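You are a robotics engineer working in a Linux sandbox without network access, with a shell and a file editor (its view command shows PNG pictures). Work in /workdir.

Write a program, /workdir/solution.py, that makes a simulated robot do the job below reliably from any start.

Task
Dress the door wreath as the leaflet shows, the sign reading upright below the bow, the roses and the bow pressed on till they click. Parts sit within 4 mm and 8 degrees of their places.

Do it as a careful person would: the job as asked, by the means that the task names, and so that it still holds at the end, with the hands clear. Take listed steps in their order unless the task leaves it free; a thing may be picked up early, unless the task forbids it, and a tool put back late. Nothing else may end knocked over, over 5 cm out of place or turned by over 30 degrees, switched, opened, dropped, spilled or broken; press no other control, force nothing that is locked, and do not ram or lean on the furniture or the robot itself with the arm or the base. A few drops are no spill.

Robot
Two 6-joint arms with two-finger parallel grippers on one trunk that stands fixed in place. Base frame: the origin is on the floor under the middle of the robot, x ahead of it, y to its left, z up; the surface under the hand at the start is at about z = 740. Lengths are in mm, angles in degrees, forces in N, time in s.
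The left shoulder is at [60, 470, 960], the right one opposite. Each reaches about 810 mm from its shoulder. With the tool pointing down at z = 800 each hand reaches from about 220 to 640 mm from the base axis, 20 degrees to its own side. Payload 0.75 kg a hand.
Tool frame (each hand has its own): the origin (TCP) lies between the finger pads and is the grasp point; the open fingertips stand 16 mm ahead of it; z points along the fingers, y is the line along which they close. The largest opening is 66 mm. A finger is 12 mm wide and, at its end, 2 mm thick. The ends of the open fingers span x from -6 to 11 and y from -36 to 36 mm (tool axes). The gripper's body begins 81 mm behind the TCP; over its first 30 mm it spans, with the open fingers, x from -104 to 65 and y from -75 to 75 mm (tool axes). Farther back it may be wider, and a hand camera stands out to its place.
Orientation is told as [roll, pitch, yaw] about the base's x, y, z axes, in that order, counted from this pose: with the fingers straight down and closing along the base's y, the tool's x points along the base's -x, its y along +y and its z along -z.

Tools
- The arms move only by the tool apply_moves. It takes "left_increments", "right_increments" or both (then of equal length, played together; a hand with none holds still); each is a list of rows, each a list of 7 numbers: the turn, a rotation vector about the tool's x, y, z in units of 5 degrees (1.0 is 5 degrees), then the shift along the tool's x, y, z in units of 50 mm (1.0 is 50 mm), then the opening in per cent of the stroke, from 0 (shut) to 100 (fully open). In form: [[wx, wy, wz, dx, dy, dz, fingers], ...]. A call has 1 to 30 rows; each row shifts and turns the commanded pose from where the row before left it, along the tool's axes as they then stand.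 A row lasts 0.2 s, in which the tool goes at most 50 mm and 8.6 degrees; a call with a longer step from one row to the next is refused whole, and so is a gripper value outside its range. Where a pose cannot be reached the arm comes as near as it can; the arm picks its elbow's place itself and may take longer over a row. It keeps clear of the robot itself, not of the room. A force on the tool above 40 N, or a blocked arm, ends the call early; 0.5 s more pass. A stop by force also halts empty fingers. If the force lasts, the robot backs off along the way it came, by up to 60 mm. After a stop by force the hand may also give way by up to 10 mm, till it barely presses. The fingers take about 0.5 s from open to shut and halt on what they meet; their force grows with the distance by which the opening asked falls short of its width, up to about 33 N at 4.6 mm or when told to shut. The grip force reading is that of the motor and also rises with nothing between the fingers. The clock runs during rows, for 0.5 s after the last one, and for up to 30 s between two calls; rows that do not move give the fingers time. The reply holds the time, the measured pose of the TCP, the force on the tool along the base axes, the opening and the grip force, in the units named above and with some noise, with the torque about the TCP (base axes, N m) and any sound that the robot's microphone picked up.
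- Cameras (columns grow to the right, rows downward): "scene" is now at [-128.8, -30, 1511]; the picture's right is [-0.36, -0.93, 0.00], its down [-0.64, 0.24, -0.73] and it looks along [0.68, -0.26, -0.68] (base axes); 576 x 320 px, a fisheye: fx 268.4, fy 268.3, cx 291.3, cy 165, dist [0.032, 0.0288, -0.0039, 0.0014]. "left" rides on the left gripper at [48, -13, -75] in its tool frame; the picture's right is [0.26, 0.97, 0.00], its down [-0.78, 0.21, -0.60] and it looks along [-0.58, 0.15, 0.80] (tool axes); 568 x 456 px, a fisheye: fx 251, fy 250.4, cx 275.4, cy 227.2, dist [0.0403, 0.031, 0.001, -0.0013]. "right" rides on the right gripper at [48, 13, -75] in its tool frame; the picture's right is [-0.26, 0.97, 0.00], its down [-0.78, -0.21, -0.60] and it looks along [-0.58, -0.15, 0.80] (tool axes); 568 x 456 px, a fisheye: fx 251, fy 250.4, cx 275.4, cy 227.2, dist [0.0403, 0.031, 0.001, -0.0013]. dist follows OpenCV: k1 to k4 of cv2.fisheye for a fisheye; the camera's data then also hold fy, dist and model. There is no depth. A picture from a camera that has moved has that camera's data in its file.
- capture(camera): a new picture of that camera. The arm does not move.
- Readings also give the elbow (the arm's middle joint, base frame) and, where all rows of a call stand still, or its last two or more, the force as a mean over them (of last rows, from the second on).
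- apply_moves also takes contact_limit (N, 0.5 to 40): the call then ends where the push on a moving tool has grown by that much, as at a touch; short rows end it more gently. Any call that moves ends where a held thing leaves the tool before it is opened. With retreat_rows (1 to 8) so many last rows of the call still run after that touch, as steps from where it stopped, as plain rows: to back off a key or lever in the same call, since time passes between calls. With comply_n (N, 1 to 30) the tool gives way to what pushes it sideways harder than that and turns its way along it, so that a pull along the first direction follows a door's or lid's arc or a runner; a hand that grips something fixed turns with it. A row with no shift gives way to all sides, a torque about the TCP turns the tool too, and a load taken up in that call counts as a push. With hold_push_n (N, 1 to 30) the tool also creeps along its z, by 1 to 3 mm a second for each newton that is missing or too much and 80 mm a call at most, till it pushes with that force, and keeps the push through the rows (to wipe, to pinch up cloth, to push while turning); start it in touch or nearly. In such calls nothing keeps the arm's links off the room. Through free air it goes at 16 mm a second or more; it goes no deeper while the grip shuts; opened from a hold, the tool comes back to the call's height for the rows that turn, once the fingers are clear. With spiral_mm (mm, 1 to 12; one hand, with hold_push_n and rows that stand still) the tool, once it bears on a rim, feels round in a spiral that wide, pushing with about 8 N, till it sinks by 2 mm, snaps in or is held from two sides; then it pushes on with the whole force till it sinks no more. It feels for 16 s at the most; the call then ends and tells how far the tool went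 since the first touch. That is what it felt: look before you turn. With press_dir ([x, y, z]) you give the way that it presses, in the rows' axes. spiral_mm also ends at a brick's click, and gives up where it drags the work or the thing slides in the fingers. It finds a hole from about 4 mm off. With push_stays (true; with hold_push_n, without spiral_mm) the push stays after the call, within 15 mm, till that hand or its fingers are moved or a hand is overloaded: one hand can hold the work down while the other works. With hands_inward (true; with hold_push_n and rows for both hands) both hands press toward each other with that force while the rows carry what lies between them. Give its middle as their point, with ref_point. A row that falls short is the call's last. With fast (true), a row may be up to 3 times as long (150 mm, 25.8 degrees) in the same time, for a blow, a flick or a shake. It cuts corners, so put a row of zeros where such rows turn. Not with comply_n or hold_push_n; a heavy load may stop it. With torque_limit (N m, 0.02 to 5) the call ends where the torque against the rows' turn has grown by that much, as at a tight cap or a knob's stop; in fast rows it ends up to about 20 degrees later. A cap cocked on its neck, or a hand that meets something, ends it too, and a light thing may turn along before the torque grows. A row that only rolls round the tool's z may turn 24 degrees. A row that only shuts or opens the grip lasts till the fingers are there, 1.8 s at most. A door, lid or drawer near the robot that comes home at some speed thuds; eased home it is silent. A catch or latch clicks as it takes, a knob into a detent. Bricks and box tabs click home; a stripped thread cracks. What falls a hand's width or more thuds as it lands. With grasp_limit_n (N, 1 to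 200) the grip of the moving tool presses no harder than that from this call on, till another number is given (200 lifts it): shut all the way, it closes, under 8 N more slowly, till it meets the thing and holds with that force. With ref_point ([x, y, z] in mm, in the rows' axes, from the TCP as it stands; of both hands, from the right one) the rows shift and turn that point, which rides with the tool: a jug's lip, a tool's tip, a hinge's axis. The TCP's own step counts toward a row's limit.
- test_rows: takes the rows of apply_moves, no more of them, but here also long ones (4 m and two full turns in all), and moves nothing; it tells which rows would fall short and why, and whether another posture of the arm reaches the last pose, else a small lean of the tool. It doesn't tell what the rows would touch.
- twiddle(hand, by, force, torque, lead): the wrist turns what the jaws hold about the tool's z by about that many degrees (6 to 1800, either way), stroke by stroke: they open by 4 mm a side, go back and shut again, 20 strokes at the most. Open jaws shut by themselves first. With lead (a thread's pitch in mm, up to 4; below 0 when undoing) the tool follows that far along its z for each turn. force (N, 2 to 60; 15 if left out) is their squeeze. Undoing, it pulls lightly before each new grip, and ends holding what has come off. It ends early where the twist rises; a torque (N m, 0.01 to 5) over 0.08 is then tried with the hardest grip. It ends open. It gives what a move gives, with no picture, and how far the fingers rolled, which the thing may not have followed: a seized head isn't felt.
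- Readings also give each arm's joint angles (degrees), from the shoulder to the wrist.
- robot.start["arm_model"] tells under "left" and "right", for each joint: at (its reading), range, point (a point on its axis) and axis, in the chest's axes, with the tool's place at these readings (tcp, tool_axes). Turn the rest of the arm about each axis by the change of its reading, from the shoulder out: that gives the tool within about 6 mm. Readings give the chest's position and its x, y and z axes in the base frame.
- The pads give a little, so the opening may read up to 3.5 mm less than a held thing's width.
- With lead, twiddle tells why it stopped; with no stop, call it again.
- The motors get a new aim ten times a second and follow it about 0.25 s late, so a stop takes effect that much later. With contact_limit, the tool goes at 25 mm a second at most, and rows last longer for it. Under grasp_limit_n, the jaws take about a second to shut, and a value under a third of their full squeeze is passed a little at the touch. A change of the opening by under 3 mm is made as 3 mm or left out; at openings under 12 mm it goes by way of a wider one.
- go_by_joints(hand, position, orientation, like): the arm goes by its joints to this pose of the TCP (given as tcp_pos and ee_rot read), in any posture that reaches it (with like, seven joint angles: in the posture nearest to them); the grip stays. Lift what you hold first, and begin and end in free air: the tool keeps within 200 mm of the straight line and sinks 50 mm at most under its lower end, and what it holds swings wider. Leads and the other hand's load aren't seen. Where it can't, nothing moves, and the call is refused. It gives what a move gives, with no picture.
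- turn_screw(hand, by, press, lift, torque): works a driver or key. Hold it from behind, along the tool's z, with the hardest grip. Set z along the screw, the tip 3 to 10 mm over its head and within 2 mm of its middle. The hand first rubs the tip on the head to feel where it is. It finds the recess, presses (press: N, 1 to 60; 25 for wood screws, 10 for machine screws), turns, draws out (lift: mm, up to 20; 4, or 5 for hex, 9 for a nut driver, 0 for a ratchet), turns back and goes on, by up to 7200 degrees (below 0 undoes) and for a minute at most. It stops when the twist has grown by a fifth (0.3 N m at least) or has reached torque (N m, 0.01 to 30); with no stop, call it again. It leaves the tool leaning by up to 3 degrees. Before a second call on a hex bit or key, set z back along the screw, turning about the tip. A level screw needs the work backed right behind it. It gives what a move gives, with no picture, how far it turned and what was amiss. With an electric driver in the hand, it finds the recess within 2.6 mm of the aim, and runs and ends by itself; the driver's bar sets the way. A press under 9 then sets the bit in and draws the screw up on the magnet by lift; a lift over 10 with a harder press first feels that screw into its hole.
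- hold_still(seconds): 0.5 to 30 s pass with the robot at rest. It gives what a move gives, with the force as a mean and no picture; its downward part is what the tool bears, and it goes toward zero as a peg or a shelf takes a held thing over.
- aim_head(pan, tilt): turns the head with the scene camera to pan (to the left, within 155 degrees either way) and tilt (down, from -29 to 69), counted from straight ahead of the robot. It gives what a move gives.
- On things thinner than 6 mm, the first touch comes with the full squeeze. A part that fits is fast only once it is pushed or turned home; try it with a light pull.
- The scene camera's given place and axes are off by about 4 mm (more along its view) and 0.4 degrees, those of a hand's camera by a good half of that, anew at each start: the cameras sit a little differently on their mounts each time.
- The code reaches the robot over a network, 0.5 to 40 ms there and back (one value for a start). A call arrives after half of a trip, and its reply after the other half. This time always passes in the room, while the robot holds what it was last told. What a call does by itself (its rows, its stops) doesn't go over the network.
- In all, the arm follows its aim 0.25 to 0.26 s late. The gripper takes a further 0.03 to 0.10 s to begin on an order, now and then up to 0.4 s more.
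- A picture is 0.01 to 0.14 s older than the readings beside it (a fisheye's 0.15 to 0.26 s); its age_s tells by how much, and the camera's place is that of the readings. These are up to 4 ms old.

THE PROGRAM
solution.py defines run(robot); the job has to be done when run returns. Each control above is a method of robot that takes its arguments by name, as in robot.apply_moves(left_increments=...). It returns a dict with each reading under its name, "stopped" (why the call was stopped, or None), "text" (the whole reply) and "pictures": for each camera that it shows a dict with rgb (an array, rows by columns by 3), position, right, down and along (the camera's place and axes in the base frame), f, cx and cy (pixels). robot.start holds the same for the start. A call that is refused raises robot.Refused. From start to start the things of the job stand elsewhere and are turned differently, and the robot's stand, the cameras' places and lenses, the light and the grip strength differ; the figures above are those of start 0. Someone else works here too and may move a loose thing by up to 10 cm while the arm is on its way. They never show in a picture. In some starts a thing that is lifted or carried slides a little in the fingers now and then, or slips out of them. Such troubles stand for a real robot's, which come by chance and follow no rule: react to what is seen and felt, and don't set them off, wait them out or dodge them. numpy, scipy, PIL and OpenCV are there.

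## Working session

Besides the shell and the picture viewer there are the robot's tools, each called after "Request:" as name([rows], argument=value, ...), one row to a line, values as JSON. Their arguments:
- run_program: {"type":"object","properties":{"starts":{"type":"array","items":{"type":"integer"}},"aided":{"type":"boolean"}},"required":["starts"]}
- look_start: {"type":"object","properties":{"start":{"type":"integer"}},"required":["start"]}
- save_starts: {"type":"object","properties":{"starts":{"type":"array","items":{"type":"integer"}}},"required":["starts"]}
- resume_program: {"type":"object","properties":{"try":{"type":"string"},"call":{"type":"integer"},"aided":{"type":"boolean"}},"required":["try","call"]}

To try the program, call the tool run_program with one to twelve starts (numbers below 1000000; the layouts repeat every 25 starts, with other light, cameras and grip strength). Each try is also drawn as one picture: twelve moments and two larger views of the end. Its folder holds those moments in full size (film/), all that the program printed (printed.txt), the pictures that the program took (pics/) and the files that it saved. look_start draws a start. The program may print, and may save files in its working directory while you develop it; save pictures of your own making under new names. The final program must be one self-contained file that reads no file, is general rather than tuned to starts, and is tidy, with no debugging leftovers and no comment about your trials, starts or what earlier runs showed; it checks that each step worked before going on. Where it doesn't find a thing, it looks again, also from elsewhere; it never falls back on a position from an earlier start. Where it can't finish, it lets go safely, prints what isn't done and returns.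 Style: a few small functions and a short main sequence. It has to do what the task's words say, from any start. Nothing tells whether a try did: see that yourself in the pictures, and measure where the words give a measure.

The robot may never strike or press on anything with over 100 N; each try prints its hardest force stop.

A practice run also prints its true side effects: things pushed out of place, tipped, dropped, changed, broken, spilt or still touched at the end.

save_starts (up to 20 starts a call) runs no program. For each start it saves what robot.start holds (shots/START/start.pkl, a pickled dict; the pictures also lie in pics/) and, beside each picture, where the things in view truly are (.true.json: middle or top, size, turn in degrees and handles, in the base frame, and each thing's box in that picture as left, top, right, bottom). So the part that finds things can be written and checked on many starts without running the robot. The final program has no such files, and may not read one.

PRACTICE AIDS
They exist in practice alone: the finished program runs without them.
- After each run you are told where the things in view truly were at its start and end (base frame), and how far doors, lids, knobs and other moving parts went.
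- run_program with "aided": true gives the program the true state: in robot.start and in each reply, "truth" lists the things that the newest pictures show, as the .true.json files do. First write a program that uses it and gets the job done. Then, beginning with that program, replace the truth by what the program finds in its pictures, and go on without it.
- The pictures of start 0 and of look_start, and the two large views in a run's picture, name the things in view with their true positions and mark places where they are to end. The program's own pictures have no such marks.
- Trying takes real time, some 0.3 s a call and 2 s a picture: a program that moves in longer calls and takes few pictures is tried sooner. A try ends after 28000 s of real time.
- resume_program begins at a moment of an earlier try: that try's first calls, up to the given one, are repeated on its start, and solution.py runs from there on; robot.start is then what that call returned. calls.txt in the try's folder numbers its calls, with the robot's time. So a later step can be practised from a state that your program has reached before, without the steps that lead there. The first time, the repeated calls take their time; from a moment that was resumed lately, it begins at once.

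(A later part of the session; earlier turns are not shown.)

```bash
cd /workdir; cat dev/src/g_plan.py dev/src/h_bench.py
```

```text
# ---------------------------------------------------------------- planning

SPINS, TILTS, HOVER = np.arange(0, 360, 6), np.arange(-90, 91, 5), 32
EASY, FAIR, HARD = 3, 8, 16  # bounds of strain


def grasps(kind):
    """Tool poses in a part's frame, by the direction and the amount of the hand's lean."""
    deep = kind.pinch - kind.grip
    points = np.c_[5 + 0.12 * np.clip(TILTS, -45, 45) * (not deep), 0 * TILTS, 16 - deep + 0 * TILTS]
    return leaning(kind.pinch * UP, SPINS[:, None], TILTS) @ shift(-points)


def opening(kind):
    return min(kind.width + (14 if kind.grip < 10 else 20), 66)


def hand_points(width):
    """Points that outline the fingers, the camera and the gripper's body."""
    rim = [(x, y, z) for x in (-104, -60, -20, 20, 65) for y in range(-75, 76, 25) for z in (-81, -111)
           if abs(y) == 75 or x in (-104, 65) or z == -81]
    return np.concatenate(finger_solids(width, 4)[:2] + [box((24, 34), (-width / 2 - 23, width / 2 + 23), (-54,)), rim])


def floor(board, points):
    return np.where((abs(apply(inverse(board), points)[..., :2]) < BOARD_HALF).all(-1), BOARD, TABLE)


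def strain(bench, arm, kind, poses, obstacles):
    """How awkward each tool pose is; infinite where it is out of reach or the hand would hit something."""
    margin = np.minimum(arm.margin(poses), arm.margin(shift(HOVER * UP) @ poses) + 3)
    cost, near = np.full(margin.shape, np.inf), (margin > 0.5) & (poses[..., 2, 2] < -0.5)
    points, q = apply(poses[near], hand_points(opening(kind))), arm.solve(poses[near])
    gap = np.full(len(points), 30.0)
    for x, y, radius, top in obstacles:
        gap = np.minimum(gap, np.maximum(np.hypot(points[..., 0] - x, points[..., 1] - y) - radius, points[..., 2] - top).min(1))
    low = (points[..., 2] - floor(bench.board, points)).min(1)
    x, y, z = np.moveaxis(apply(inverse(bench.board), points), -1, 0)
    beyond = np.maximum(np.minimum(x - 190 - z / 3, 330 - abs(y)), np.minimum(y - 430, 70 - z)).max(1, initial=0)
    tried = sum(4 * (norm((poses[near] - pose)[:, :3, 3]) < 40) * (norm((poses[near] - pose)[:, :3, :3].reshape(-1, 9)) < 0.6)
                for pose in bench.failed)
    cost[near] = (tried + 4 * np.exp(-margin[near] / 8) + 8 * np.exp(-margin[near] / 1.5) + np.exp(-(q[:, 4] - 12) / 12)
                  + (q[:, 3] / 110) ** 2 + (q[:, 5] / 160) ** 2 + np.minimum(beyond / 15, 3)
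                  + np.where((gap > -1) & (low > -1), 6 * np.exp(-gap / 4) + 2 * np.exp(-low / 3), np.inf))
    return cost


def table(bench, arm, kind, pose):
    """Strain of every grasp of a part at a pose."""
    cost, allowed = np.full((len(SPINS), len(TILTS)), np.inf), np.isin(SPINS, kind.spins)
    cost[allowed] = strain(bench, arm, kind, pose @ grasps(kind)[allowed], bench.obstacles(kind, pose))
    return cost + ((TILTS - 30) / 70) ** 2


def onward(bench, arm, kind, goal):
    """Strain of every grasp at a goal, with the part in whichever of its like turns is easiest."""
    cost = table(bench, arm, kind, goal)
    return np.min([np.roll(cost, angle // 6, 0) for angle in range(0, 360, kind.period)], 0)


def plays(bench, kind, pose):
    """(pose, cost) of the ways in which the fingers may come at a part: askew where it gives, higher where it lies flat."""
    pose = levelled(pose) if tilt_of(pose) < 7 else pose
    pose = shift(UP * max(0, floor(bench.board, pose[:3, 3]) + 1 - apply(pose, kind.grip * UP)[2])) @ pose
    angles = range(-kind.play, kind.play + 1, 10)
    return [(pose @ shift(kind.grip * UP, [0, a, b]) @ shift(-kind.grip * UP), (a * a + b * b) / 150) for a in angles for b in angles]


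def best_grasp(bench, kind, pose, goals):
    """(arm, tool pose in the part's frame, grasp, strain) of the easiest way to take a part to one of the (goal, cost)."""
    options = [(None, None, None, np.inf)]
    for arm in bench.arms:
        takings = [(aim, table(bench, arm, kind, aim) + extra) for aim, extra in plays(bench, kind, pose)]
        if min(cost.min() for _, cost in takings) < np.inf:
            bringing = np.min([onward(bench, arm, kind, goal) + extra for goal, extra in goals], 0)
            for aim, cost in takings:
                grasp = grasps(kind).reshape(-1, 4, 4)[(cost + bringing).argmin()]
                options.append((arm, inverse(pose) @ aim @ grasp, grasp, (cost + bringing).min()))
    return min(options, key=lambda option: option[-1])


def best_goal(bench, arm, goals):
    """(index, turn about its axis, strain) of the goal that is easiest for the part as it lies in the fingers."""
    turns = turn("z", np.arange(0, 360, arm.load.period))
    costs = np.array([strain(bench, arm, arm.load, goal @ turns @ inverse(arm.held), bench.obstacles(arm.load, goal)) + extra
                      for goal, extra in goals])
    index, like = np.unravel_index(costs.argmin(), costs.shape)
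    return index, turns[like], costs.min()


def resting_places(bench, kind, attitude, near, count, keep_off=()):
    """Poses on free patches of the board near a place, for a part in an attitude and turned in various ways."""
    places = grid([20, 0, 0], BOARD_HALF - kind.radius // 2 - [40, 20], 15).reshape(-1, 3)
    places, centre, poses = apply(bench.board, places), bench.ring[:3, 3] - (DISC - BOARD) * UP, []
    places = np.array([*places[norm(places - centre) > 100]] + [centre] * (kind is ROSETTE))
    obstacles = np.array([*bench.obstacles(kind, attitude, np.inf), *keep_off, *bench.blocked])
    lowest = apply(attitude, np.concatenate(kind.solids))[:, 2].min()
    centred = shift(-middle_of(kind, attitude) * [1, 1, 0] - lowest * UP) @ attitude
    for turned in turn("z", np.arange(0, 360 if tilt_of(attitude) > 10 else kind.period, 30)) @ centred:
        room = np.min([gaps(places + [x, y, 0], obstacles) - radius for x, y, radius, _ in cylinders([(kind, turned)])], 0)
        cost = np.where(room > 8, norm(places - near) - 3 * np.minimum(room, 30), np.inf)
        for _ in range(count):
            if np.isfinite(cost.min()):
                poses.append(shift(places[cost.argmin()]) @ turned)
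                cost[norm(places - places[cost.argmin()]) < 80] = np.inf
    return poses


def stopovers(bench, kind, attitude, pose, seat):
    """(resting place, cost of going on from there to a seat), near the middle and near the part's present pose."""
    bringing = [onward(bench, arm, kind, seat) for arm in bench.arms]
    nears = np.array([330, seat[1, 3] / 3, BOARD]), pose[:3, 3] * [0.8, 1, 1]
    return [(place, 2 + min(HARD, *((table(bench, arm, kind, place) + cost).min() for arm, cost in zip(bench.arms, bringing))))
            for near in nears for place in resting_places(bench, kind, attitude, near, 3)]


# --------------------------------------------------------------- the work bench

BOARD_PINS = [(x, y) for x in (-130, -45, 40) for y in (-190, -275, -360)] + [(133, -297)]
BATTENS = [(x, y) for x in range(-140, -89, 10) for y in (205, 325)]


class Bench:
    """What is known of the board, the ring, the parts on it and the loose parts."""

    def __init__(self, robot):
        self.robot, self.arms = robot, [Arm(robot, "right"), Arm(robot, "left")]
        self.board, self.ring, self.placed, self.sightings = None, None, [], []
        self.blocked, self.failed, self.misses = [], [], 0  # resting places, grasps and aims that did not work

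    def nearest_arm(self, place):
        return min(self.arms, key=lambda arm: norm(arm.shoulder - place))

    def use(self, arm):
        """Send the other arm out of this one's way."""
        for other in self.arms:
            if other is not arm:
                other.home()
        return arm

    def seat(self, kind, pegs):
        return self.ring @ seat_on_ring(kind, pegs)

    def missing(self, kind):
        return len(kind.seats) - sum(other is kind for other, _ in self.placed)

    def pinned(self, pegs):
        """Whether something has clicked onto these pegs."""
        return any(kind.clicks and others[0] in pegs for kind, others in self.placed)

    def on_ring(self):
        return [(kind, self.seat(kind, pegs)) for kind, pegs in self.placed]

    def candidates(self, kind):
        """(rough pose, score) of what looks like a loose part of a kind, the surest first."""
        return sorted(((pose, score) for other, pose, score in self.sightings if other is kind), key=lambda found: -found[1])

    def loose(self):
        return [(kind, pose) for kind in LEAFLET_ORDER for pose, score in self.candidates(kind)[:self.missing(kind)] if score > SURE]

    def forget(self, kind, pose):
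        self.sightings = [seen for seen in self.sightings if not same_part(kind, pose, *seen[:2])]

    def take(self, kind, pose):
        """A part has been picked up, from the table or off the ring."""
        self.forget(kind, pose)
        self.placed = [entry for entry, part in zip(self.placed, self.on_ring()) if not same_part(kind, pose, *part)]

    def obstacles(self, kind, pose, within=200):
        """Cylinders around all else that stands near a part."""
        others = [part for part in self.loose() + self.on_ring() if not same_part(kind, pose, *part)]
        fixed = [(self.ring, 100 * heading(np.arange(0, 360, 15)), 22, DISC - 4), (self.ring, PEGS, 3, PEG_TOP),
                 (self.board, np.array(BOARD_PINS + BATTENS) @ np.eye(2, 3), 3, BOARD + 8)]
        rows = np.concatenate([cylinders(others)] + [[[x, y, radius, top] for x, y, _ in apply(frame, points)]
                                                     for frame, points, radius, top in fixed])
        return rows[norm(rows[:, :2] - pose[:2, 3]) < within]

    def plausibility(self, kind, places):
        """Less than one on the ring and beyond the board's left, near and far edges, where other things are."""
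        x, y, _ = np.moveaxis(apply(inverse(self.board), places), -1, 0)
        on_ring = abs(norm((places - self.ring[:3, 3])[..., :2]) - 100) < 45
        return np.where(on_ring & (kind is ROSETTE), 0.3, np.where(on_ring | (x > 190) & (y > -230) | (y > 420) | (x < -190), 0.5, 1))

    def note(self, arm, views):
        """Take in what an arm's survey shows."""
        self.follow_ring(views, whole=True)
        region = grid(self.board[:3, 3] + [30, -270 * arm.side, 0], (300, 380))
        found = spot(views, region, self.plausibility, {kind: self.missing(kind) for kind in LEAFLET_ORDER}, self.on_ring())
        self.sightings = found + [(kind, pose, score) for kind, pose, score in self.sightings
                                  if arm.side * (pose[1, 3] - self.board[1, 3]) > 40
                                  and not any(same_part(kind, pose, *seen[:2]) for seen in found)]
        TRACE("note", arm.name, [(k.name[:3], *middle_of(k, p)[:2].round().astype(int).tolist(), round(float(s), 2)) for k, p, s in found if s > SURE])

    def survey(self, arm, attempt=0):
        middle = self.board[:3, 3] + 10 * UP + 40 * min(attempt, 1) * heading(140 * attempt)
        self.note(arm, survey_views(self.use(arm), middle))

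    def marks(self):
        """Solids on the ring, and the feature of each; of the loop only the eye stays put."""
        covered = {peg for _, pegs in self.placed for peg in pegs}
        marks = [(solid + PEGS[peg], whiteness) for peg in range(8) if peg not in covered for solid in PEG.solids]
        return tuple(zip(*marks, *((apply(seat_on_ring(kind, pegs), solid), kind.feature) for kind, pegs in self.placed
                                   for solid in kind.solids[:1 if kind is LOOP else None])))

    def follow_ring(self, views, whole=False):
        """Fit the ring's pose to the views and tell whether it fits; views of the whole ring also show where it has gone."""
        marks = self.marks()

        def tried(place, yaw):
            return refine(views, *marks, shift([*place[:2], DISC]) @ turn("z", yaw), [5, 5, 1, 0.3, 0.3, 3], (12, 8, 5, 3, 3))

        pose, score = tried(self.ring[:3, 3], yaw_of(self.ring))
        if whole and score < SURE:
            place = ring_centre(views, self.ring[:3, 3], 150)[0]
            pose, score = best([(pose, score + 0.03)] + [tried(place, yaw_of(self.ring) + angle) for angle in range(-21, 22, 7)])
        TRACE("ring", round(score, 2), pose[:3, 3], round(yaw_of(pose), 1), (pose - self.ring)[:3, 3], ring=pose, draw=(views[-1:], marks[0], pose))
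        if score > LIKELY:
            self.ring = pose
        return score > LIKELY

    def find_ring(self, arm):
        if not self.follow_ring(close_views(arm, self.ring[:3, 3], 230), whole=True):
            raise Trouble("the ring is not in sight")

    def inspect(self, kind, guess, arm=None):
        """The pose of a part as close views show it near a guess, or None."""
        near = middle_of(kind, guess)
        arm = self.use(arm or self.nearest_arm(near))
        views = close_views(arm, near, 200 if kind is SIGN else 150)
        pose, score = recognise(kind, views, near)
        TRACE("inspect", kind.name, round(score, 2), pose[:3, 3], round(tilt_of(pose)), round(yaw_of(pose)), draw=(views, kind, pose), part=(kind, pose))
        self.forget(kind, guess)
        if score > FAINT:
            self.forget(kind, pose)
            self.sightings.append((kind, pose, 1))
            return pose


def same_part(kind, pose, other, other_pose):
    return kind is other and norm((middle_of(kind, pose) - middle_of(kind, other_pose))[:2]) < kind.radius + 10


def scene_ring(robot):
    """The ring's middle as the head's camera shows it."""
    for pan, tilt in ((0, 48), (25, 40), (-25, 40)):
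        robot.aim_head(pan=pan, tilt=tilt)
        robot.hold_still(seconds=0.5)
        centre, score = ring_centre([View(robot.capture(camera="scene")["pictures"]["scene"])], (490, 0), (250, 350))
        TRACE("scene", centre, score)
        if score > 0.08:
            return centre
    raise Trouble("the ring is not in sight")


def get_bearings(bench):
    """Calibrate both arms on the ring, bring them into one frame, and survey the table."""
    for arm in bench.arms:
        arm.home()
    rings, centre = {}, scene_ring(bench.robot)
    for attempt in range(8):
        arm = next((arm for arm in bench.arms if arm not in rings), None)
        if arm:
            views = ring_views(arm, centre)
            arm.home()
            errors, ring, scores = calibrate(arm, views, centre)
            before, centre = centre, scene_ring(bench.robot)
            TRACE("calibrate", arm.name, errors, np.round(scores, 2), ring[:3, 3])
            if norm(centre - before) > 8:
                rings = {}
            elif min(scores) > 0.3 - 0.07 * attempt:
                arm.errors, rings[arm] = errors, ring
    if len(rings) < 2:
        raise Trouble("the arms could not be calibrated on the ring")
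    right, left = bench.arms
    bench.ring = rings[right]
    left.base = bench.ring @ turn("z", 45 * np.rint((yaw_of(rings[left]) - yaw_of(bench.ring)) / 45)) @ inverse(rings[left])
    views = {arm: survey_views(bench.use(arm), centre - 15 * UP) for arm in bench.arms}
    bench.board = find_board(views[right] + views[left], centre)
    TRACE("board", bench.board[:3, 3], yaw_of(bench.board))
    for arm in bench.arms:
        bench.note(arm, views[arm])
```

```bash
cd /workdir; cat dev/src/i_moves.py dev/src/j_main.py dev/src/x_log.py
```

```text
# ---------------------------------------------------------------- handling

SEARCH = [(-1, 0), (-3, 0), (1, 0), (-1, 2), (-1, 0), (-1, -2)]  # mm along and across the line of sight


def lifted(pose, height):
    return shift(height * UP) @ pose


def grab(arm, kind, tool):
    """Come down from above a tool pose and close the fingers on a part."""
    tips = (5, 0, 16)
    arm.settle(lifted(tool, HOVER), tips, 1.5, 4)
    arm.line(tool, 10, free=False)
    arm.settle(tool, tips, 1.4, 3 if kind.width > 40 else 1.5)
    arm.fingers(0, grasp_limit_n=20 if kind in (SIGN, PEG, LEAF, WIRE) else 40)
    TRACE("grab", kind.name, arm.width, apply(arm.tool(), tips) - apply(tool, tips), arm.joints)
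    if abs(arm.width - kind.width) > 3 + kind.width / 10:
        raise Trouble(f"the fingers did not close on the {kind.name} as they should")


def release(arm, kind):
    """Open the fingers, only a little over a flat part, and rise clear of what they held."""
    arm.fingers(min(arm.width + (14 if kind.clicks else 7), 66))
    arm.load = None
    arm.line(arm.raised(arm.tool(), arm.tool()[2, 3] + HOVER), 10)
    arm.fingers(opening(kind))


def pick(bench, arm, kind, pose, reach, grasp):
    """Take a loose part; reach is the tool's pose in the part's frame, grasp what it is once the part has straightened."""
    bench.failed.append(pose @ reach)
    bench.use(arm).fingers(opening(kind))
    arm.travel(lifted(pose @ reach, HOVER))
    view = arm.look()
    seen, score = refine([view], kind.solids, kind.feature, pose, [2, 2, 1, 1, 1, 2], (12, 8, 5, 3), shift(middle_of(kind, pose)))
    TRACE("last look", kind.name, round(score, 2), (seen - pose)[:3, 3], draw=([view], kind, seen), part=(kind, seen))
    if score < FAINT:
        raise Trouble(f"the {kind.name} is no longer where it was")
    grab(arm, kind, seen @ reach)
    bench.take(kind, pose)
    arm.load, arm.origin, arm.glances, arm.clicked = kind, seen, [], False
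    arm.held = arm.grasped = squeezed(kind, inverse(arm.tool()) @ seen, grasp)
    arm.line(arm.raised(arm.tool(), arm.tool()[2, 3] + HOVER), 10, free=False)
    arm.look()
    bench.failed.pop()


def steer(arm, goal, within=0.8):
    """Bring the held part to a pose through free air."""
    arm.line(goal @ inverse(arm.held), 10)
    arm.settle(goal @ inverse(arm.held), arm.held[:3, 3], within, 2.5 * within)


def sink(arm, goal):
    """Lower the held part toward a pose; how far it stays above it."""
    arm.line(goal @ inverse(arm.held), 5, free=False)
    return (arm.tool() @ arm.held - goal)[2, 3]


def set_down(bench, arm, goal):
    """Put the held part down; a place at which something is in the way is not tried again."""
    kind = arm.load
    bench.blocked.append([*middle_of(kind, goal)[:2], 30, DISC])
    arm.travel(lifted(goal, HOVER + 15) @ inverse(arm.held))
    arm.look()
    steer(arm, lifted(goal, 8), 1.5)
    if sink(arm, lifted(goal, -1)) < 1.5:
        sink(arm, lifted(goal, -3))
    release(arm, kind)
    bench.blocked.pop()
    bench.sightings.append((kind, goal, 1))


def press_home(arm, seat):
    """Feel for the hole, then press harder and harder till the part clicks; stop where it has missed its peg."""
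    arm.seek()
    found = arm.tool()
    TRACE("seek", arm.clicked, (arm.tool() @ arm.held - seat)[:3, 3])
    with suppress(Trouble):
        for force in (13, 18, 23, 28):
            if not arm.clicked and -6 - force / 10 < (arm.tool() @ arm.held - seat)[2, 3] < 6.5:
                arm.press(found, force)
                TRACE("press", force, arm.clicked, (arm.tool() @ arm.held - seat)[:3, 3])
        arm.follow([arm.joints], free=False)
    return arm.clicked


def slide_home(arm, seat):
    """Lower a part down its peg; where it catches on the peg's shoulder, try again a little to one side."""
    for angle in range(0, 450, 90):
        lag = sink(arm, shift(1.5 * (angle > 0) * heading(angle) - 0.5 * UP) @ seat)
        TRACE("slide", angle, (arm.tool() @ arm.held - seat)[:3, 3])
        if lag < 4.5:
            return True
        sink(arm, shift(1.5 * heading(angle + 90) + 14 * UP) @ seat)
    return False


def approach(bench, arm, local):
    """Go above a tool pose that is given in the ring's frame; a view from there, to which the ring has been fitted."""
    for again in (False, True):
        arm.travel(arm.raised(bench.ring @ local))
        view = arm.look()
        if bench.follow_ring([view]) or again:
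            return view
        bench.find_ring(arm)


def thread(bench, arm, pegs, like):
    """Lower the held part onto its pegs. After a miss, aim a little to one side; the loop and the bow need a new grasp then."""
    kind = arm.load
    local, tips = seat_on_ring(kind, pegs) @ like, PEG_TOP - DISC - 11.5 * kind.clicks
    for _ in range(1 if kind in (LOOP, BOW) else 3):
        view = approach(bench, arm, local @ inverse(arm.held))
        steer(arm, lifted(bench.ring @ local, tips + 9), 2)
        bench.follow_ring([view, arm.look()])
        sight = turn("z", bearing((bench.ring @ local - view.pose)[:3, 3]))
        seat = shift(apply(sight, (*SEARCH[bench.misses % len(SEARCH)], 0))) @ bench.ring @ local
        steer(arm, lifted(seat, tips + 5))
        TRACE("hover", (arm.tool() @ arm.held - seat)[:3, 3], arm.joints.round(), look=arm, pegs=pegs)
        lag = sink(arm, lifted(seat, tips - 9.5 * (not kind.clicks)))
        TRACE("sink", lag)
        if press_home(arm, seat) if kind.clicks else lag < 5.5 and slide_home(arm, seat):
            bench.misses = 0
            return
        bench.misses += 1
        arm.line(lifted(arm.tool(), (seat - arm.tool() @ arm.held)[2, 3] + tips + 9), 5, free=False)
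    raise Trouble(f"the {kind.name} would not go onto its peg")


def put_back(bench, arm):
    """Set the held part down on a free patch, upright if the arm can, or else where it came from."""
    arm.line(arm.raised(arm.tool()), 15, free=False)
    goals = [(arm.origin, 8)] + [(pose, extra) for attitude, extra in ((np.eye(4), 0), (arm.tool() @ arm.held, 5))
                                 for pose in resting_places(bench, arm.load, attitude, arm.shoulder * [7, 0.5, 0.8], 4)]
    index, like, cost = best_goal(bench, arm, goals)
    TRACE("put back", index, round(cost, 1), goals[index][0][:3, 3])
    set_down(bench, arm, goals[index][0] @ like)


def let_go(bench):
    """Set down what a hand still holds, open the fingers and raise the hands."""
    for arm in bench.arms:
        for _ in range(3):
            if arm.holds() and not arm.clicked:
                with suppress(Trouble):
                    put_back(bench, arm)
        arm.load = None
        with suppress(Trouble):
            arm.fingers(min(arm.width + 20, 66))
            arm.travel(arm.raised(arm.tool()))


def carry(bench, kind, pose, goal_lists):
    """Pick a part up for one of the (goal, cost); later lists of them count only while the earlier ones are a strain.

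    The arm, the index of the goal that suits the part as it lies in the fingers, the goal, and the part's turn there."""
    goals, cost = [], np.inf
    for more in filter(None, goal_lists):
        goals += more
        arm, reach, grasp, cost = best_grasp(bench, kind, pose, goals)
        TRACE("plan", kind.name, len(goals), arm and arm.name, round(cost, 1))
        if cost < FAIR:
            break
    if cost == np.inf:
        raise Trouble(f"the {kind.name} is out of reach")
    pick(bench, arm, kind, pose, reach, grasp)
    index, like, cost = best_goal(bench, arm, goals)
    TRACE("goal", index, round(cost, 1))
    if cost == np.inf:
        raise Trouble(f"the {kind.name} lies badly in the fingers")
    return arm, index, goals[index][0], like


def move_aside(bench, kind, guess, keep_off):
    pose = bench.inspect(kind, guess)
    if pose is not None:
        near = bench.nearest_arm(pose[:3, 3]).shoulder * [7, 0.5, 0.8]
        places = ([(goal, 0) for goal in resting_places(bench, kind, attitude, near, 4, keep_off)] for attitude in (np.eye(4), pose))
        arm, _, goal, like = carry(bench, kind, pose, places)
        set_down(bench, arm, goal @ like)


def take_hold(bench, holds, step=(0, 0, 0)):
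    """Close the fingers on the easiest of some (kind, pose) on the ring, in a way that also suits it a step further on."""
    moved = copy(bench)
    moved.ring = shift(step) @ bench.ring
    costs = [[table(bench, arm, kind, pose) + table(moved, arm, kind, shift(step) @ pose) for kind, pose in holds] for arm in bench.arms]
    side, hold, spin, tilt = np.unravel_index(np.argmin(costs), np.shape(costs))
    arm, (kind, pose) = bench.arms[side], holds[hold]
    TRACE("take hold", kind.name, step, arm.name, hold, np.min(costs))
    if np.min(costs) > 2 * HARD:
        raise Trouble(f"the {kind.name} on the ring is out of reach")
    local = inverse(bench.ring) @ pose @ grasps(kind)[spin, tilt]
    bench.failed.append(bench.ring @ local)
    bench.use(arm).fingers(opening(kind))
    approach(bench, arm, local)
    arm.line(lifted(bench.ring @ local, HOVER))
    grab(arm, kind, bench.ring @ local)
    bench.failed.pop()
    return arm, kind


def twist(bench, kind, pegs, pose, angle):
    """Turn a part on its peg back by the angle that it is off."""
    others = copy(bench)
    others.placed = [entry for entry in bench.placed if entry != (kind, pegs)]
    arm, handle = take_hold(others, handles(kind, pose))
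    seat = others.seat(kind, pegs)
    arm.line(seat @ turn("z", -angle) @ inverse(seat) @ arm.tool(), 5, free=False)
    release(arm, handle)


def pull(bench, peg, step):
    """Slide the ring by one of its pegs, or by the rose on it."""
    rose = [(kind, bench.seat(kind, pegs)) for kind, pegs in bench.placed if kind.clicks and peg in pegs]
    arm, handle = take_hold(bench, rose or [(PEG, bench.ring @ shift(PEGS[peg]))], step)
    arm.line(shift(step) @ arm.tool(), 6, free=False)
    bench.ring = shift(step) @ bench.ring
    release(arm, handle)
    bench.find_ring(arm)


def draw_ring(bench, toward, reluctance=40):
    """Slide the ring over the free middle of the board toward a place; loose parts in its way are moved first."""
    for _ in range(3):
        legs, centre = [], bench.ring[:3, 3]
        for peg in range(2, 7):
            for length in range(15, 140, 5):
                step = length * heading(yaw_of(bench.ring) + 45 * peg)
                sweep = np.array([[*(centre + share * step)[:2], 126, DISC] for share in (0.4, 0.7, 1)])
                x, y, _ = apply(inverse(bench.board), centre + step)
                blockers = [part for part in bench.loose() if (gaps(cylinders([part]), sweep) < cylinders([part])[:, 2]).any()]
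                gain = norm(centre[:2] - toward) - norm((centre + step)[:2] - toward)
                free = x > -75 and abs(y) < 58 and SIGN not in (kind for kind, _ in blockers)
                legs += [(peg, step, sweep, blockers, gain - reluctance * len(blockers))] * bool(free)
        peg, step, sweep, blockers, gain = best(legs + [(None, None, None, None, 12)])
        if peg is None:
            return
        for kind, pose in blockers:
            move_aside(bench, kind, pose, sweep + [0, 0, 20, 0])
        pull(bench, peg, step)


# ------------------------------------------------------------------ the job

def choices(bench, kind, pegs, attempt):
    """Rough poses of the loose parts of a kind; the nearest to the seat comes first, and another on each new attempt."""
    poses = [pose for other, pose in bench.loose() if other is kind]
    poses.sort(key=lambda pose: norm((pose - bench.seat(kind, pegs))[:3, 3]))
    first = attempt % max(len(poses), 1)
    return poses[first:] + poses[:first]


def find(bench, kind, pegs, attempt):
    """The pose of a loose part of a kind; both hands look, and from other places, where the first look fails."""
    likely = [bench.nearest_arm(pose[:3, 3]) for pose in choices(bench, kind, pegs, attempt)[:1]]
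    for again, arms in enumerate((likely, bench.arms, bench.arms)):
        for arm in arms:
            bench.survey(arm, attempt + again)
        sure = choices(bench, kind, pegs, attempt)
        for guess in sure + [pose for pose, _ in bench.candidates(kind)[len(sure):len(sure) + 2 * again]]:
            pose = bench.inspect(kind, guess)
            if pose is not None:
                return pose
    raise Trouble(f"no loose {kind.name} is in sight")


def bring_within_reach(bench, kind, pegs, attempt):
    """Draw the ring toward the arm on the part's side where the seat is a strain for it."""
    for pose in choices(bench, kind, pegs, attempt)[:1]:
        arm = bench.nearest_arm(pose[:3, 3])
        costs = {arm: onward(bench, arm, kind, bench.seat(kind, pegs)).min() for arm in bench.arms}
        TRACE("reach", kind.name, pegs, arm.name, list(costs.values()))
        if costs[arm] > EASY:
            try:
                draw_ring(bench, np.array([300, -120 * arm.side]), 40 if min(costs.values()) < FAIR else 3)
            except Trouble as trouble:
                TRACE("TROUBLE", trouble)
                let_go(bench)


def deliver(bench, kind, pegs, pose):
    """Take a part to its seat, by way of resting places where one grasp does not do."""
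    for _ in range(4):
        seat = bench.seat(kind, pegs)
        goal_lists = chain([[(seat, 0)]], (stopovers(bench, kind, attitude, pose, seat) for attitude in (np.eye(4), pose)))
        arm, index, goal, like = carry(bench, kind, pose, goal_lists)
        if index == 0:
            thread(bench, arm, pegs, like)
            bench.placed.append((kind, pegs))
            return release(arm, kind)
        set_down(bench, arm, goal @ like)
        pose = bench.inspect(kind, goal @ like)
        if pose is None:
            break
    raise Trouble(f"the {kind.name} did not get to its peg")


def seen_at_seat(bench, kind, pegs):
    """The pose of a part on its pegs as close views show it, or None; the other hand looks where one fails."""
    middle = middle_of(kind, bench.seat(kind, pegs))
    for arm in sorted(bench.arms, key=lambda arm: norm(arm.tool()[:3, 3] - middle)):
        views = close_views(bench.use(arm), middle, 200 if kind is SIGN else 150)
        bench.follow_ring(views, whole=True)
        for view, (other, pose) in product(views, bench.on_ring()):
            view.hide(pose, other.solids * (other.clicks and not kind.clicks), 2)
        seat = bench.seat(kind, pegs)
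        starts = [lifted(seat, 10)] + [seat @ turn("z", angle) for angle in (0, -12, 12, -24, 24)]
        pose, score = best(refine(views, kind.solids, kind.feature, start, [1.5, 1.5, 2, 3, 4, 5]) for start in starts)
        TRACE("check", kind.name, round(score, 2), (inverse(seat) @ pose)[:3, 3], round(tilt_of(pose), 1), round(wrap(yaw_of(inverse(seat) @ pose), kind.period), 1), draw=(views, kind, pose), part=(kind, pose), ring=bench.ring)
        if score > LIKELY:
            return pose


def true_up(bench, kind, pegs):
    """Check a part on the ring: put it on anew where it is not down on its peg, and turn it where it is askew."""
    pinned = bench.pinned(pegs)
    for _ in range(4):
        pose = seen_at_seat(bench, kind, pegs)
        if pose is None:
            bench.placed = [entry for entry in bench.placed if pinned or entry != (kind, pegs)]
            raise Trouble(f"the {kind.name} is not seen at its place")
        error = inverse(bench.seat(kind, pegs)) @ pose
        angle = wrap(yaw_of(error), kind.period)
        if not pinned and (norm(error[:3, 3]) > 5 or tilt_of(error) > (15 if kind is LOOP else 3 if kind is SIGN else 7)):
            deliver(bench, kind, pegs, pose)
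        elif abs(angle) > (5.5 if kind is BOW else 4.5):
            twist(bench, kind, pegs, pose, angle)
        else:
            return
    raise Trouble(f"the {kind.name} does not lie as it should")


def mount(bench, kind, pegs):
    """Fill one seat or check it, starting anew after whatever goes wrong; tells whether the part is there."""
    for attempt in range(8):
        try:
            if (kind, pegs) not in bench.placed:
                bring_within_reach(bench, kind, pegs, attempt)
                deliver(bench, kind, pegs, find(bench, kind, pegs, attempt))
            if kind not in (RED, WHITE):
                true_up(bench, kind, pegs)
            return True
        except Trouble as trouble:
            TRACE("TROUBLE", trouble)
            let_go(bench)
            if attempt > 0 and bench.pinned(pegs):
                break
    return (kind, pegs) in bench.placed


def main(robot):
    bench = Bench(robot)
    KEEP["bench"] = bench
    get_bearings(bench)
    try:
        draw_ring(bench, np.array([330, 0]))
    except Trouble as trouble:
        TRACE("TROUBLE", trouble)
        let_go(bench)
    for kind in (ROSETTE, SIGN, LOOP, RED, ROSETTE, WHITE, BOW, ROSETTE, LOOP):
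        for pegs in kind.seats:
            if not mount(bench, kind, pegs):
                return print("not done:", kind.name, pegs)
    for arm in bench.arms:
        arm.home()
    print("done")




# ---- development logging
import pickle, time, traceback, os
LOG=[]; KEEP={}; STATE={'n':0,'truth':[],'img':0,'t0':time.time(),'caps':0}
np.set_printoptions(precision=1,suppress=True,linewidth=250,legacy='1.25') if np.__version__[0]=='2' else np.set_printoptions(precision=1,suppress=True,linewidth=250)
def say(*a): print(f'[{STATE["n"]}]',*a,file=open('notes.txt','a'))
KN={'red rose head':RED,'white rose head':WHITE,'leaf rosette':ROSETTE,'gold bow':BOW,'hanging loop':LOOP,'welcome sign':SIGN}
def tpose(t):
    k=KN[t['name']]; off={BOW:[12,0,0],LOOP:[-31.5,0,0],ROSETTE:[0,4.2,0]}.get(k,[0,0,0]); z=t['foot_top_z'][0]
    return shift([*t['centre'][:2],z])@turn('z',t['yaw']+90)@shift(off)
def crop(view,c,half,solids=(),n=240):
    eye=view.pose[:3,3]; d=np.asarray(c,float)-eye; D=norm(d); d/=D
    r=np.cross(d,[0,0,1.] if eye[2]>300 else [-.7,0,-.7]); r/=norm(r); u=np.cross(r,d); a=np.linspace(-half,half,n)
    uv=view.project(c+a[None,:,None]*r-a[:,None,None]*u).astype(np.float32)
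    im=cv2.remap((np.clip(view.colour,0,1)*255).astype(np.uint8),uv,None,cv2.INTER_CUBIC)
    if len(solids):
        P,N,_=outline(view.project,solids,4.0); ok=sample(view.clear,view.project(P))[0]>.9; Q=P-eye; Q=Q*(D/np.maximum(Q@d,1e-3))[:,None]
        for x,y in zip((Q@r)[ok],(Q@u)[ok]):
            if abs(x)<half and abs(y)<half: cv2.circle(im,(int(round((x+half)/(2*half)*(n-1))),int(round((half-y)/(2*half)*(n-1)))),1,(0,255,255),-1)
    return im
def TRACE(*a,draw=None,ring=None,part=None,look=None,pegs=None,only=True):
  if not only: return
  try:
    a=[round(float(x),2) if isinstance(x,(float,np.floating)) else x for x in a]; T=STATE['truth']
    if look is not None and T:
        STATE['spy'].capture(camera=look.name); T=STATE['truth']; R=STATE.get('ring'); b=KEEP['bench']
        if R is not None:
            seat=R@turn('z',45*np.rint((yaw_of(b.ring)-yaw_of(R))/45))@seat_on_ring(look.load,pegs); c=[t for t in T if KN.get(t['name']) is look.load and t['foot_top_z'][0]>790]
            if c: t=min(c,key=lambda t:norm(tpose(t)[:2,3]-seat[:2,3])); a+=['TRUE',(tpose(t)-seat)[:3,3],'tilt',t['tilt'],'yaw',round(wrap(t['yaw']+90-yaw_of(seat),look.load.period))]
    if ring is not None and STATE.get('ring') is not None: a+=['ringerr',(ring-STATE['ring'])[:2,3],round(wrap(yaw_of(ring)-yaw_of(STATE['ring']),45),1)]
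    if part is not None:
        c=[t for t in T if KN.get(t['name']) is part[0]]
        if c: t=min(c,key=lambda t:norm(tpose(t)[:3,3]-part[1][:3,3])); a+=['parterr',(part[1]-tpose(t))[:3,3],'T',t['tilt'],'yaw',round(wrap(yaw_of(part[1])-t['yaw']-90,part[0].period))]
    if draw is not None:
        V,k,P=draw; S=[apply(P,s) for s in getattr(k,'solids',k)]; pts=np.concatenate(S); c=(pts.min(0)+pts.max(0))/2; half=max(50,1.15*norm(pts-c).max())
        os.makedirs('draw',exist_ok=True)
        for v in V[:3]:
            STATE['img']+=1; im=crop(v,c,half,S); cv2.putText(im,f'{STATE["img"]} {a[0]}',(2,12),0,.45,(255,255,0),1); cv2.imwrite(f'draw/{STATE["img"]}.jpg',im[...,::-1])
        a+=[f'#{STATE["img"]}']
    say(*a)
    if a[0]=='TROUBLE': print(STATE['n'],a[1])
  except Exception: say('trace failed',a,traceback.format_exc()[-300:])
class Spy:
    def __init__(s,robot): s.r=robot; s.start=robot.start; s.Refused=robot.Refused
    def __getattr__(s,name):
        def call(**kw):
            assert STATE['n']<KEEP.get('limit',2700),'too many calls'
            r=getattr(s.r,name)(**kw); STATE['n']+=1
            if name=='capture':
                STATE['caps']+=1; STATE['truth']=r.get('truth',[])
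                for t in STATE['truth']:
                    if 'vine' in t['name']: STATE['ring']=shift([*t['centre'][:2],DISC])@turn('z',t['yaw']+90)
            h=[l for l in r['text'].split('\n') if 'heard' in l]
            if h or r['stopped']: say('   >>',h,r['stopped'])
            LOG.append((name,kw,{k:v for k,v in r.items() if k!='pictures'})); return r
        return call
def run(robot):
    spy=STATE['spy']=Spy(robot); t=time.time()
    try: main(spy)
    except Exception: say(traceback.format_exc()); print(traceback.format_exc()[-600:])
    finally:
        say('real time',time.time()-t,'cpu',time.process_time(),'pictures',STATE['caps'])
        pickle.dump(LOG,open('log.pkl','wb'))
        if 'bench' in KEEP: pickle.dump({a.name:(a.errors,a.base,a.mount) for a in KEEP['bench'].arms},open('cal.pkl','wb'))
```

Request:
run_program(starts=[0,3,6,7,9,14], aided=true)

```text
start 0: the program ran to its end; ended at 1108 s after 827 calls; force stops 0; side effects: none; picture: runs/028_start0/film.png
truly, at the start (base frame, mm): vine ring middle [490.0, -70.0, 772.0], turned -90.0 degrees; leaf rosette middle [638.0, 267.0, 754.0], turned 117.0 degrees; leaf rosette middle [617.0, 141.0, 754.0], turned -65.0 degrees; leaf rosette middle [496.0, 292.0, 754.0], turned 13.0 degrees; leaf rosette middle [504.0, 144.0, 754.0], turned -15.0 degrees; welcome sign middle [380.0, 195.0, 761.0], turned -90.0 degrees; hanging loop middle [612.0, -270.0, 754.0], turned -90.0 degrees; red rose head middle [365.0, -260.0, 771.0], turned -90.0 degrees; red rose head middle [412.0, -381.0, 771.0], turned 167.0 degrees; red rose head middle [587.0, -456.0, 771.0], turned -92.0 degrees; red rose head middle [511.0, -537.0, 762.0], turned -33.0 degrees; white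 rose head middle [526.0, -352.0, 769.0], turned -52.0 degrees; white rose head middle [437.0, -257.0, 769.0], turned -11.0 degrees; white rose head middle [399.0, -524.0, 760.0], turned 123.0 degrees; gold bow middle [665.0, -381.0, 763.0], turned 179.0 degrees; wreath board middle [495.0, -70.0, 749.0], turned -90.0 degrees
truly, at the end (base frame, mm): vine ring middle [416.0, -20.0, 772.0], turned -97.0 degrees; leaf rosette middle [638.0, 267.0, 754.0], turned 117.0 degrees; leaf rosette middle [617.0, 141.0, 754.0], turned -65.0 degrees; leaf rosette middle [496.0, 292.0, 754.0], turned 13.0 degrees; leaf rosette middle [504.0, 144.0, 754.0], turned -15.0 degrees; welcome sign middle [417.0, -18.0, 789.0], turned -97.0 degrees; hanging loop middle [612.0, -270.0, 754.0], turned -90.0 degrees; red rose head middle [365.0, -260.0, 771.0], turned -90.0 degrees; red rose head middle [412.0, -381.0, 771.0], turned 167.0 degrees; red rose head middle [587.0, -456.0, 771.0], turned -92.0 degrees; white rose head middle [526.0, -352.0, 769.0], turned -52.0 degrees; white rose head middle [437.0, -257.0, 769.0], turned -11.0 degrees; white rose head middle [399.0, -524.0, 760.0], turned 123.0 degrees; gold bow middle [665.0, -381.0, 763.0], turned 179.0 degrees; wreath board middle [495.0, -70.0, 749.0], turned -90.0 degrees; folded pink t-shirt middle [495.0, 475.0, 771.0], turned -89.0 degrees

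start 3: the program ran to its end; ended at 1031 s after 801 calls; force stops 0; side effects: none; picture: runs/028_start3/film.png
truly, at the start (base frame, mm): vine ring middle [490.0, 80.0, 772.0], turned -90.0 degrees; leaf rosette middle [668.0, 433.0, 754.0], turned 80.0 degrees; leaf rosette middle [640.0, 305.0, 754.0], turned -126.0 degrees; leaf rosette middle [487.0, 436.0, 754.0], turned -106.0 degrees; leaf rosette middle [504.0, 294.0, 754.0], turned -15.0 degrees; welcome sign middle [380.0, 345.0, 761.0], turned -90.0 degrees; hanging loop middle [612.0, -120.0, 754.0], turned -90.0 degrees; red rose head middle [365.0, -110.0, 771.0], turned -90.0 degrees; red rose head middle [473.0, -193.0, 771.0], turned -21.0 degrees; red rose head middle [343.0, -231.0, 771.0], turned 87.0 degrees; red rose head middle [593.0, -405.0, 762.0], turned 6.0 degrees; white rose head middle [440.0, -417.0, 760.0], turned 34.0 degrees; white rose head middle [513.0, -99.0, 769.0], turned 55.0 degrees; white rose head middle [447.0, -280.0, 769.0], turned -90.0 degrees; gold bow middle [649.0, -258.0, 763.0], turned 45.0 degrees; wreath board middle [495.0, 80.0, 749.0], turned -90.0 degrees
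truly, at the end (base frame, mm): vine ring middle [430.0, 20.0, 772.0], turned -90.0 degrees; leaf rosette middle [640.0, 305.0, 754.0], turned -126.0 degrees; leaf rosette middle [487.0, 436.0, 754.0], turned -106.0 degrees; leaf rosette middle [504.0, 294.0, 754.0], turned -15.0 degrees; welcome sign middle [429.0, 21.0, 777.0], turned -90.0 degrees; hanging loop middle [612.0, -120.0, 754.0], turned -90.0 degrees; red rose head middle [365.0, -110.0, 771.0], turned -90.0 degrees; red rose head middle [473.0, -193.0, 771.0], turned -21.0 degrees; red rose head middle [343.0, -231.0, 771.0], turned 87.0 degrees; red rose head middle [593.0, -405.0, 762.0], turned 6.0 degrees; white rose head middle [440.0, -417.0, 760.0], turned 34.0 degrees; white rose head middle [513.0, -99.0, 769.0], turned 55.0 degrees; white rose head middle [447.0, -280.0, 769.0], turned -90.0 degrees; gold bow middle [649.0, -258.0, 763.0], turned 45.0 degrees; wreath board middle [495.0, 80.0, 749.0], turned -90.0 degrees; wreath leaflet middle [842.0, 116.0, 873.0], turned -88.0 degrees

start 6: the program ran to its end; ended at 941 s after 717 calls; force stops 0; side effects: none; picture: runs/028_start6/film.png
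truly, at the start (base frame, mm): vine ring middle [440.0, 80.0, 772.0], turned -90.0 degrees; leaf rosette middle [565.0, 411.0, 754.0], turned -90.0 degrees; leaf rosette middle [591.0, 298.0, 754.0], turned 119.0 degrees; leaf rosette middle [453.0, 412.0, 754.0], turned -40.0 degrees; leaf rosette middle [454.0, 294.0, 754.0], turned -15.0 degrees; welcome sign middle [330.0, 345.0, 761.0], turned -90.0 degrees; hanging loop middle [562.0, -120.0, 754.0], turned -90.0 degrees; red rose head middle [619.0, -24.0, 771.0], turned 59.0 degrees; red rose head middle [400.0, -195.0, 771.0], turned -90.0 degrees; red rose head middle [301.0, -263.0, 771.0], turned 124.0 degrees; red rose head middle [541.0, -340.0, 759.0], turned -6.0 degrees; white rose head middle [286.0, -398.0, 760.0], turned 97.0 degrees; white rose head middle [463.0, -117.0, 769.0], turned 155.0 degrees; white rose head middle [395.0, -366.0, 760.0], turned -16.0 degrees; gold bow middle [667.0, -282.0, 754.0], turned -167.0 degrees; wreath board middle [445.0, 80.0, 749.0], turned -90.0 degrees
truly, at the end (base frame, mm): vine ring middle [374.0, 17.0, 772.0], turned -89.0 degrees; leaf rosette middle [565.0, 411.0, 754.0], turned -90.0 degrees; leaf rosette middle [591.0, 298.0, 754.0], turned 119.0 degrees; leaf rosette middle [453.0, 412.0, 754.0], turned -40.0 degrees; leaf rosette middle [454.0, 294.0, 754.0], turned -15.0 degrees; welcome sign middle [374.0, 15.0, 789.0], turned -89.0 degrees; hanging loop middle [562.0, -120.0, 754.0], turned -90.0 degrees; red rose head middle [400.0, -195.0, 771.0], turned -90.0 degrees; red rose head middle [301.0, -263.0, 771.0], turned 124.0 degrees; red rose head middle [541.0, -340.0, 759.0], turned -6.0 degrees; white rose head middle [286.0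, -398.0, 760.0], turned 97.0 degrees; white rose head middle [463.0, -117.0, 769.0], turned 155.0 degrees; white rose head middle [395.0, -366.0, 760.0], turned -16.0 degrees; gold bow middle [667.0, -282.0, 754.0], turned -167.0 degrees; wreath board middle [445.0, 80.0, 749.0], turned -90.0 degrees; wreath leaflet middle [771.0, 99.0, 873.0], turned -91.0 degrees

start 7: the program ran to its end; ended at 976 s after 745 calls; force stops 0; side effects: none; picture: runs/028_start7/film.png
truly, at the start (base frame, mm): vine ring middle [490.0, 30.0, 772.0], turned -90.0 degrees; leaf rosette middle [640.0, 388.0, 754.0], turned 120.0 degrees; leaf rosette middle [638.0, 245.0, 754.0], turned 99.0 degrees; leaf rosette middle [503.0, 362.0, 754.0], turned -40.0 degrees; leaf rosette middle [504.0, 244.0, 754.0], turned -15.0 degrees; welcome sign middle [380.0, 295.0, 761.0], turned -90.0 degrees; hanging loop middle [612.0, -170.0, 754.0], turned -90.0 degrees; red rose head middle [343.0, -170.0, 771.0], turned 90.0 degrees; red rose head middle [402.0, -406.0, 762.0], turned 89.0 degrees; red rose head middle [331.0, -318.0, 771.0], turned 75.0 degrees; red rose head middle [455.0, -228.0, 771.0], turned -13.0 degrees; white rose head middle [548.0, -330.0, 769.0], turned -108.0 degrees; white rose head middle [503.0, -138.0, 769.0], turned 54.0 degrees; white rose head middle [447.0, -330.0, 769.0], turned -90.0 degrees; gold bow middle [654.0, -273.0, 763.0], turned -58.0 degrees; wreath board middle [495.0, 30.0, 749.0], turned -90.0 degrees
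truly, at the end (base frame, mm): vine ring middle [418.0, 41.0, 772.0], turned -90.0 degrees; leaf rosette middle [640.0, 388.0, 754.0], turned 120.0 degrees; leaf rosette middle [638.0, 245.0, 754.0], turned 99.0 degrees; leaf rosette middle [503.0, 362.0, 754.0], turned -40.0 degrees; leaf rosette middle [504.0, 244.0, 754.0], turned -15.0 degrees; welcome sign middle [418.0, 40.0, 777.0], turned -90.0 degrees; hanging loop middle [612.0, -170.0, 754.0], turned -90.0 degrees; red rose head middle [343.0, -170.0, 771.0], turned 90.0 degrees; red rose head middle [402.0, -406.0, 762.0], turned 89.0 degrees; red rose head middle [331.0, -318.0, 771.0], turned 75.0 degrees; red rose head middle [455.0, -228.0, 771.0], turned -13.0 degrees; white rose head middle [548.0, -330.0, 769.0], turned -108.0 degrees; white rose head middle [503.0, -138.0, 769.0], turned 54.0 degrees; white rose head middle [447.0, -330.0, 769.0], turned -90.0 degrees; gold bow middle [654.0, -273.0, 763.0], turned -58.0 degrees; wreath board middle [495.0, 30.0, 749.0], turned -90.0 degrees

start 9: the program ran to its end; ended at 1011 s after 774 calls; force stops 0; side effects: none; picture: runs/028_start9/film.png
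truly, at the start (base frame, mm): vine ring middle [490.0, -20.0, 772.0], turned -90.0 degrees; leaf rosette middle [730.0, 349.0, 745.0], turned 101.0 degrees; leaf rosette middle [617.0, 191.0, 754.0], turned -65.0 degrees; leaf rosette middle [485.0, 319.0, 754.0], turned -79.0 degrees; leaf rosette middle [504.0, 194.0, 754.0], turned -15.0 degrees; welcome sign middle [380.0, 245.0, 761.0], turned -90.0 degrees; hanging loop middle [612.0, -220.0, 754.0], turned -90.0 degrees; red rose head middle [365.0, -210.0, 771.0], turned -90.0 degrees; red rose head middle [408.0, -306.0, 771.0], turned -15.0 degrees; red rose head middle [365.0, -380.0, 771.0], turned -90.0 degrees; red rose head middle [531.0, -295.0, 771.0], turned -55.0 degrees; white rose head middle [537.0, -392.0, 769.0], turned -41.0 degrees; white rose head middle [436.0, -224.0, 769.0], turned 175.0 degrees; white rose head middle [438.0, -470.0, 760.0], turned 87.0 degrees; gold bow middle [708.0, -326.0, 754.0], turned -148.0 degrees; wreath board middle [495.0, -20.0, 749.0], turned -90.0 degrees
truly, at the end (base frame, mm): vine ring middle [403.0, -5.0, 772.0], turned -76.0 degrees; leaf rosette middle [730.0, 349.0, 745.0], turned 101.0 degrees; leaf rosette middle [617.0, 191.0, 754.0], turned -65.0 degrees; leaf rosette middle [485.0, 319.0, 754.0], turned -79.0 degrees; leaf rosette middle [504.0, 194.0, 754.0], turned -15.0 degrees; welcome sign middle [403.0, -6.0, 777.0], turned -76.0 degrees; hanging loop middle [612.0, -220.0, 754.0], turned -90.0 degrees; red rose head middle [365.0, -210.0, 771.0], turned -90.0 degrees; red rose head middle [408.0, -306.0, 771.0], turned -15.0 degrees; red rose head middle [365.0, -380.0, 771.0], turned -90.0 degrees; red rose head middle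 [531.0, -295.0, 771.0], turned -55.0 degrees; white rose head middle [537.0, -392.0, 769.0], turned -41.0 degrees; white rose head middle [436.0, -224.0, 769.0], turned 175.0 degrees; white rose head middle [438.0, -470.0, 760.0], turned 87.0 degrees; gold bow middle [708.0, -326.0, 754.0], turned -148.0 degrees; wreath board middle [495.0, -20.0, 749.0], turned -90.0 degrees

start 14: the program ran to its end; ended at 1013 s after 744 calls; force stops 0; side effects: none; picture: runs/028_start14/film.png
truly, at the start (base frame, mm): vine ring middle [490.0, 30.0, 772.0], turned -90.0 degrees; leaf rosette middle [667.0, 363.0, 754.0], turned -141.0 degrees; leaf rosette middle [644.0, 236.0, 754.0], turned 135.0 degrees; leaf rosette middle [503.0, 362.0, 754.0], turned -40.0 degrees; leaf rosette middle [504.0, 244.0, 754.0], turned -15.0 degrees; welcome sign middle [380.0, 295.0, 761.0], turned -90.0 degrees; hanging loop middle [612.0, -170.0, 754.0], turned -90.0 degrees; red rose head middle [325.0, 25.0, 771.0], turned 0.0 degrees; red rose head middle [450.0, -311.0, 771.0], turned -54.0 degrees; red rose head middle [325.0, -331.0, 771.0], turned 99.0 degrees; red rose head middle [580.0, -445.0, 762.0], turned -128.0 degrees; white rose head middle [365.0, -219.0, 769.0], turned 114.0 degrees; white rose head middle [527.0, -153.0, 769.0], turned -1.0 degrees; white rose head middle [420.0, -422.0, 760.0], turned 9.0 degrees; gold bow middle [666.0, -346.0, 763.0], turned -180.0 degrees; wreath board middle [495.0, 30.0, 749.0], turned -90.0 degrees
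truly, at the end (base frame, mm): vine ring middle [443.0, 32.0, 772.0], turned -92.0 degrees; leaf rosette middle [667.0, 363.0, 754.0], turned -141.0 degrees; leaf rosette middle [644.0, 236.0, 754.0], turned 135.0 degrees; leaf rosette middle [503.0, 362.0, 754.0], turned -40.0 degrees; leaf rosette middle [504.0, 244.0, 754.0], turned -15.0 degrees; welcome sign middle [444.0, 33.0, 777.0], turned -92.0 degrees; hanging loop middle [612.0, -170.0, 754.0], turned -90.0 degrees; red rose head middle [580.0, 400.0, 771.0], turned 125.0 degrees; red rose head middle [450.0, -311.0, 771.0], turned -54.0 degrees; red rose head middle [325.0, -331.0, 771.0], turned 99.0 degrees; red rose head middle [580.0, -445.0, 762.0], turned -128.0 degrees; white rose head middle [365.0, -219.0, 769.0], turned 114.0 degrees; white rose head middle [527.0, -153.0, 769.0], turned -1.0 degrees; white rose head middle [420.0, -422.0, 760.0], turned 9.0 degrees; gold bow middle [666.0, -346.0, 763.0], turned -180.0 degrees; wreath board middle [495.0, 30.0, 749.0], turned -90.0 degrees
```

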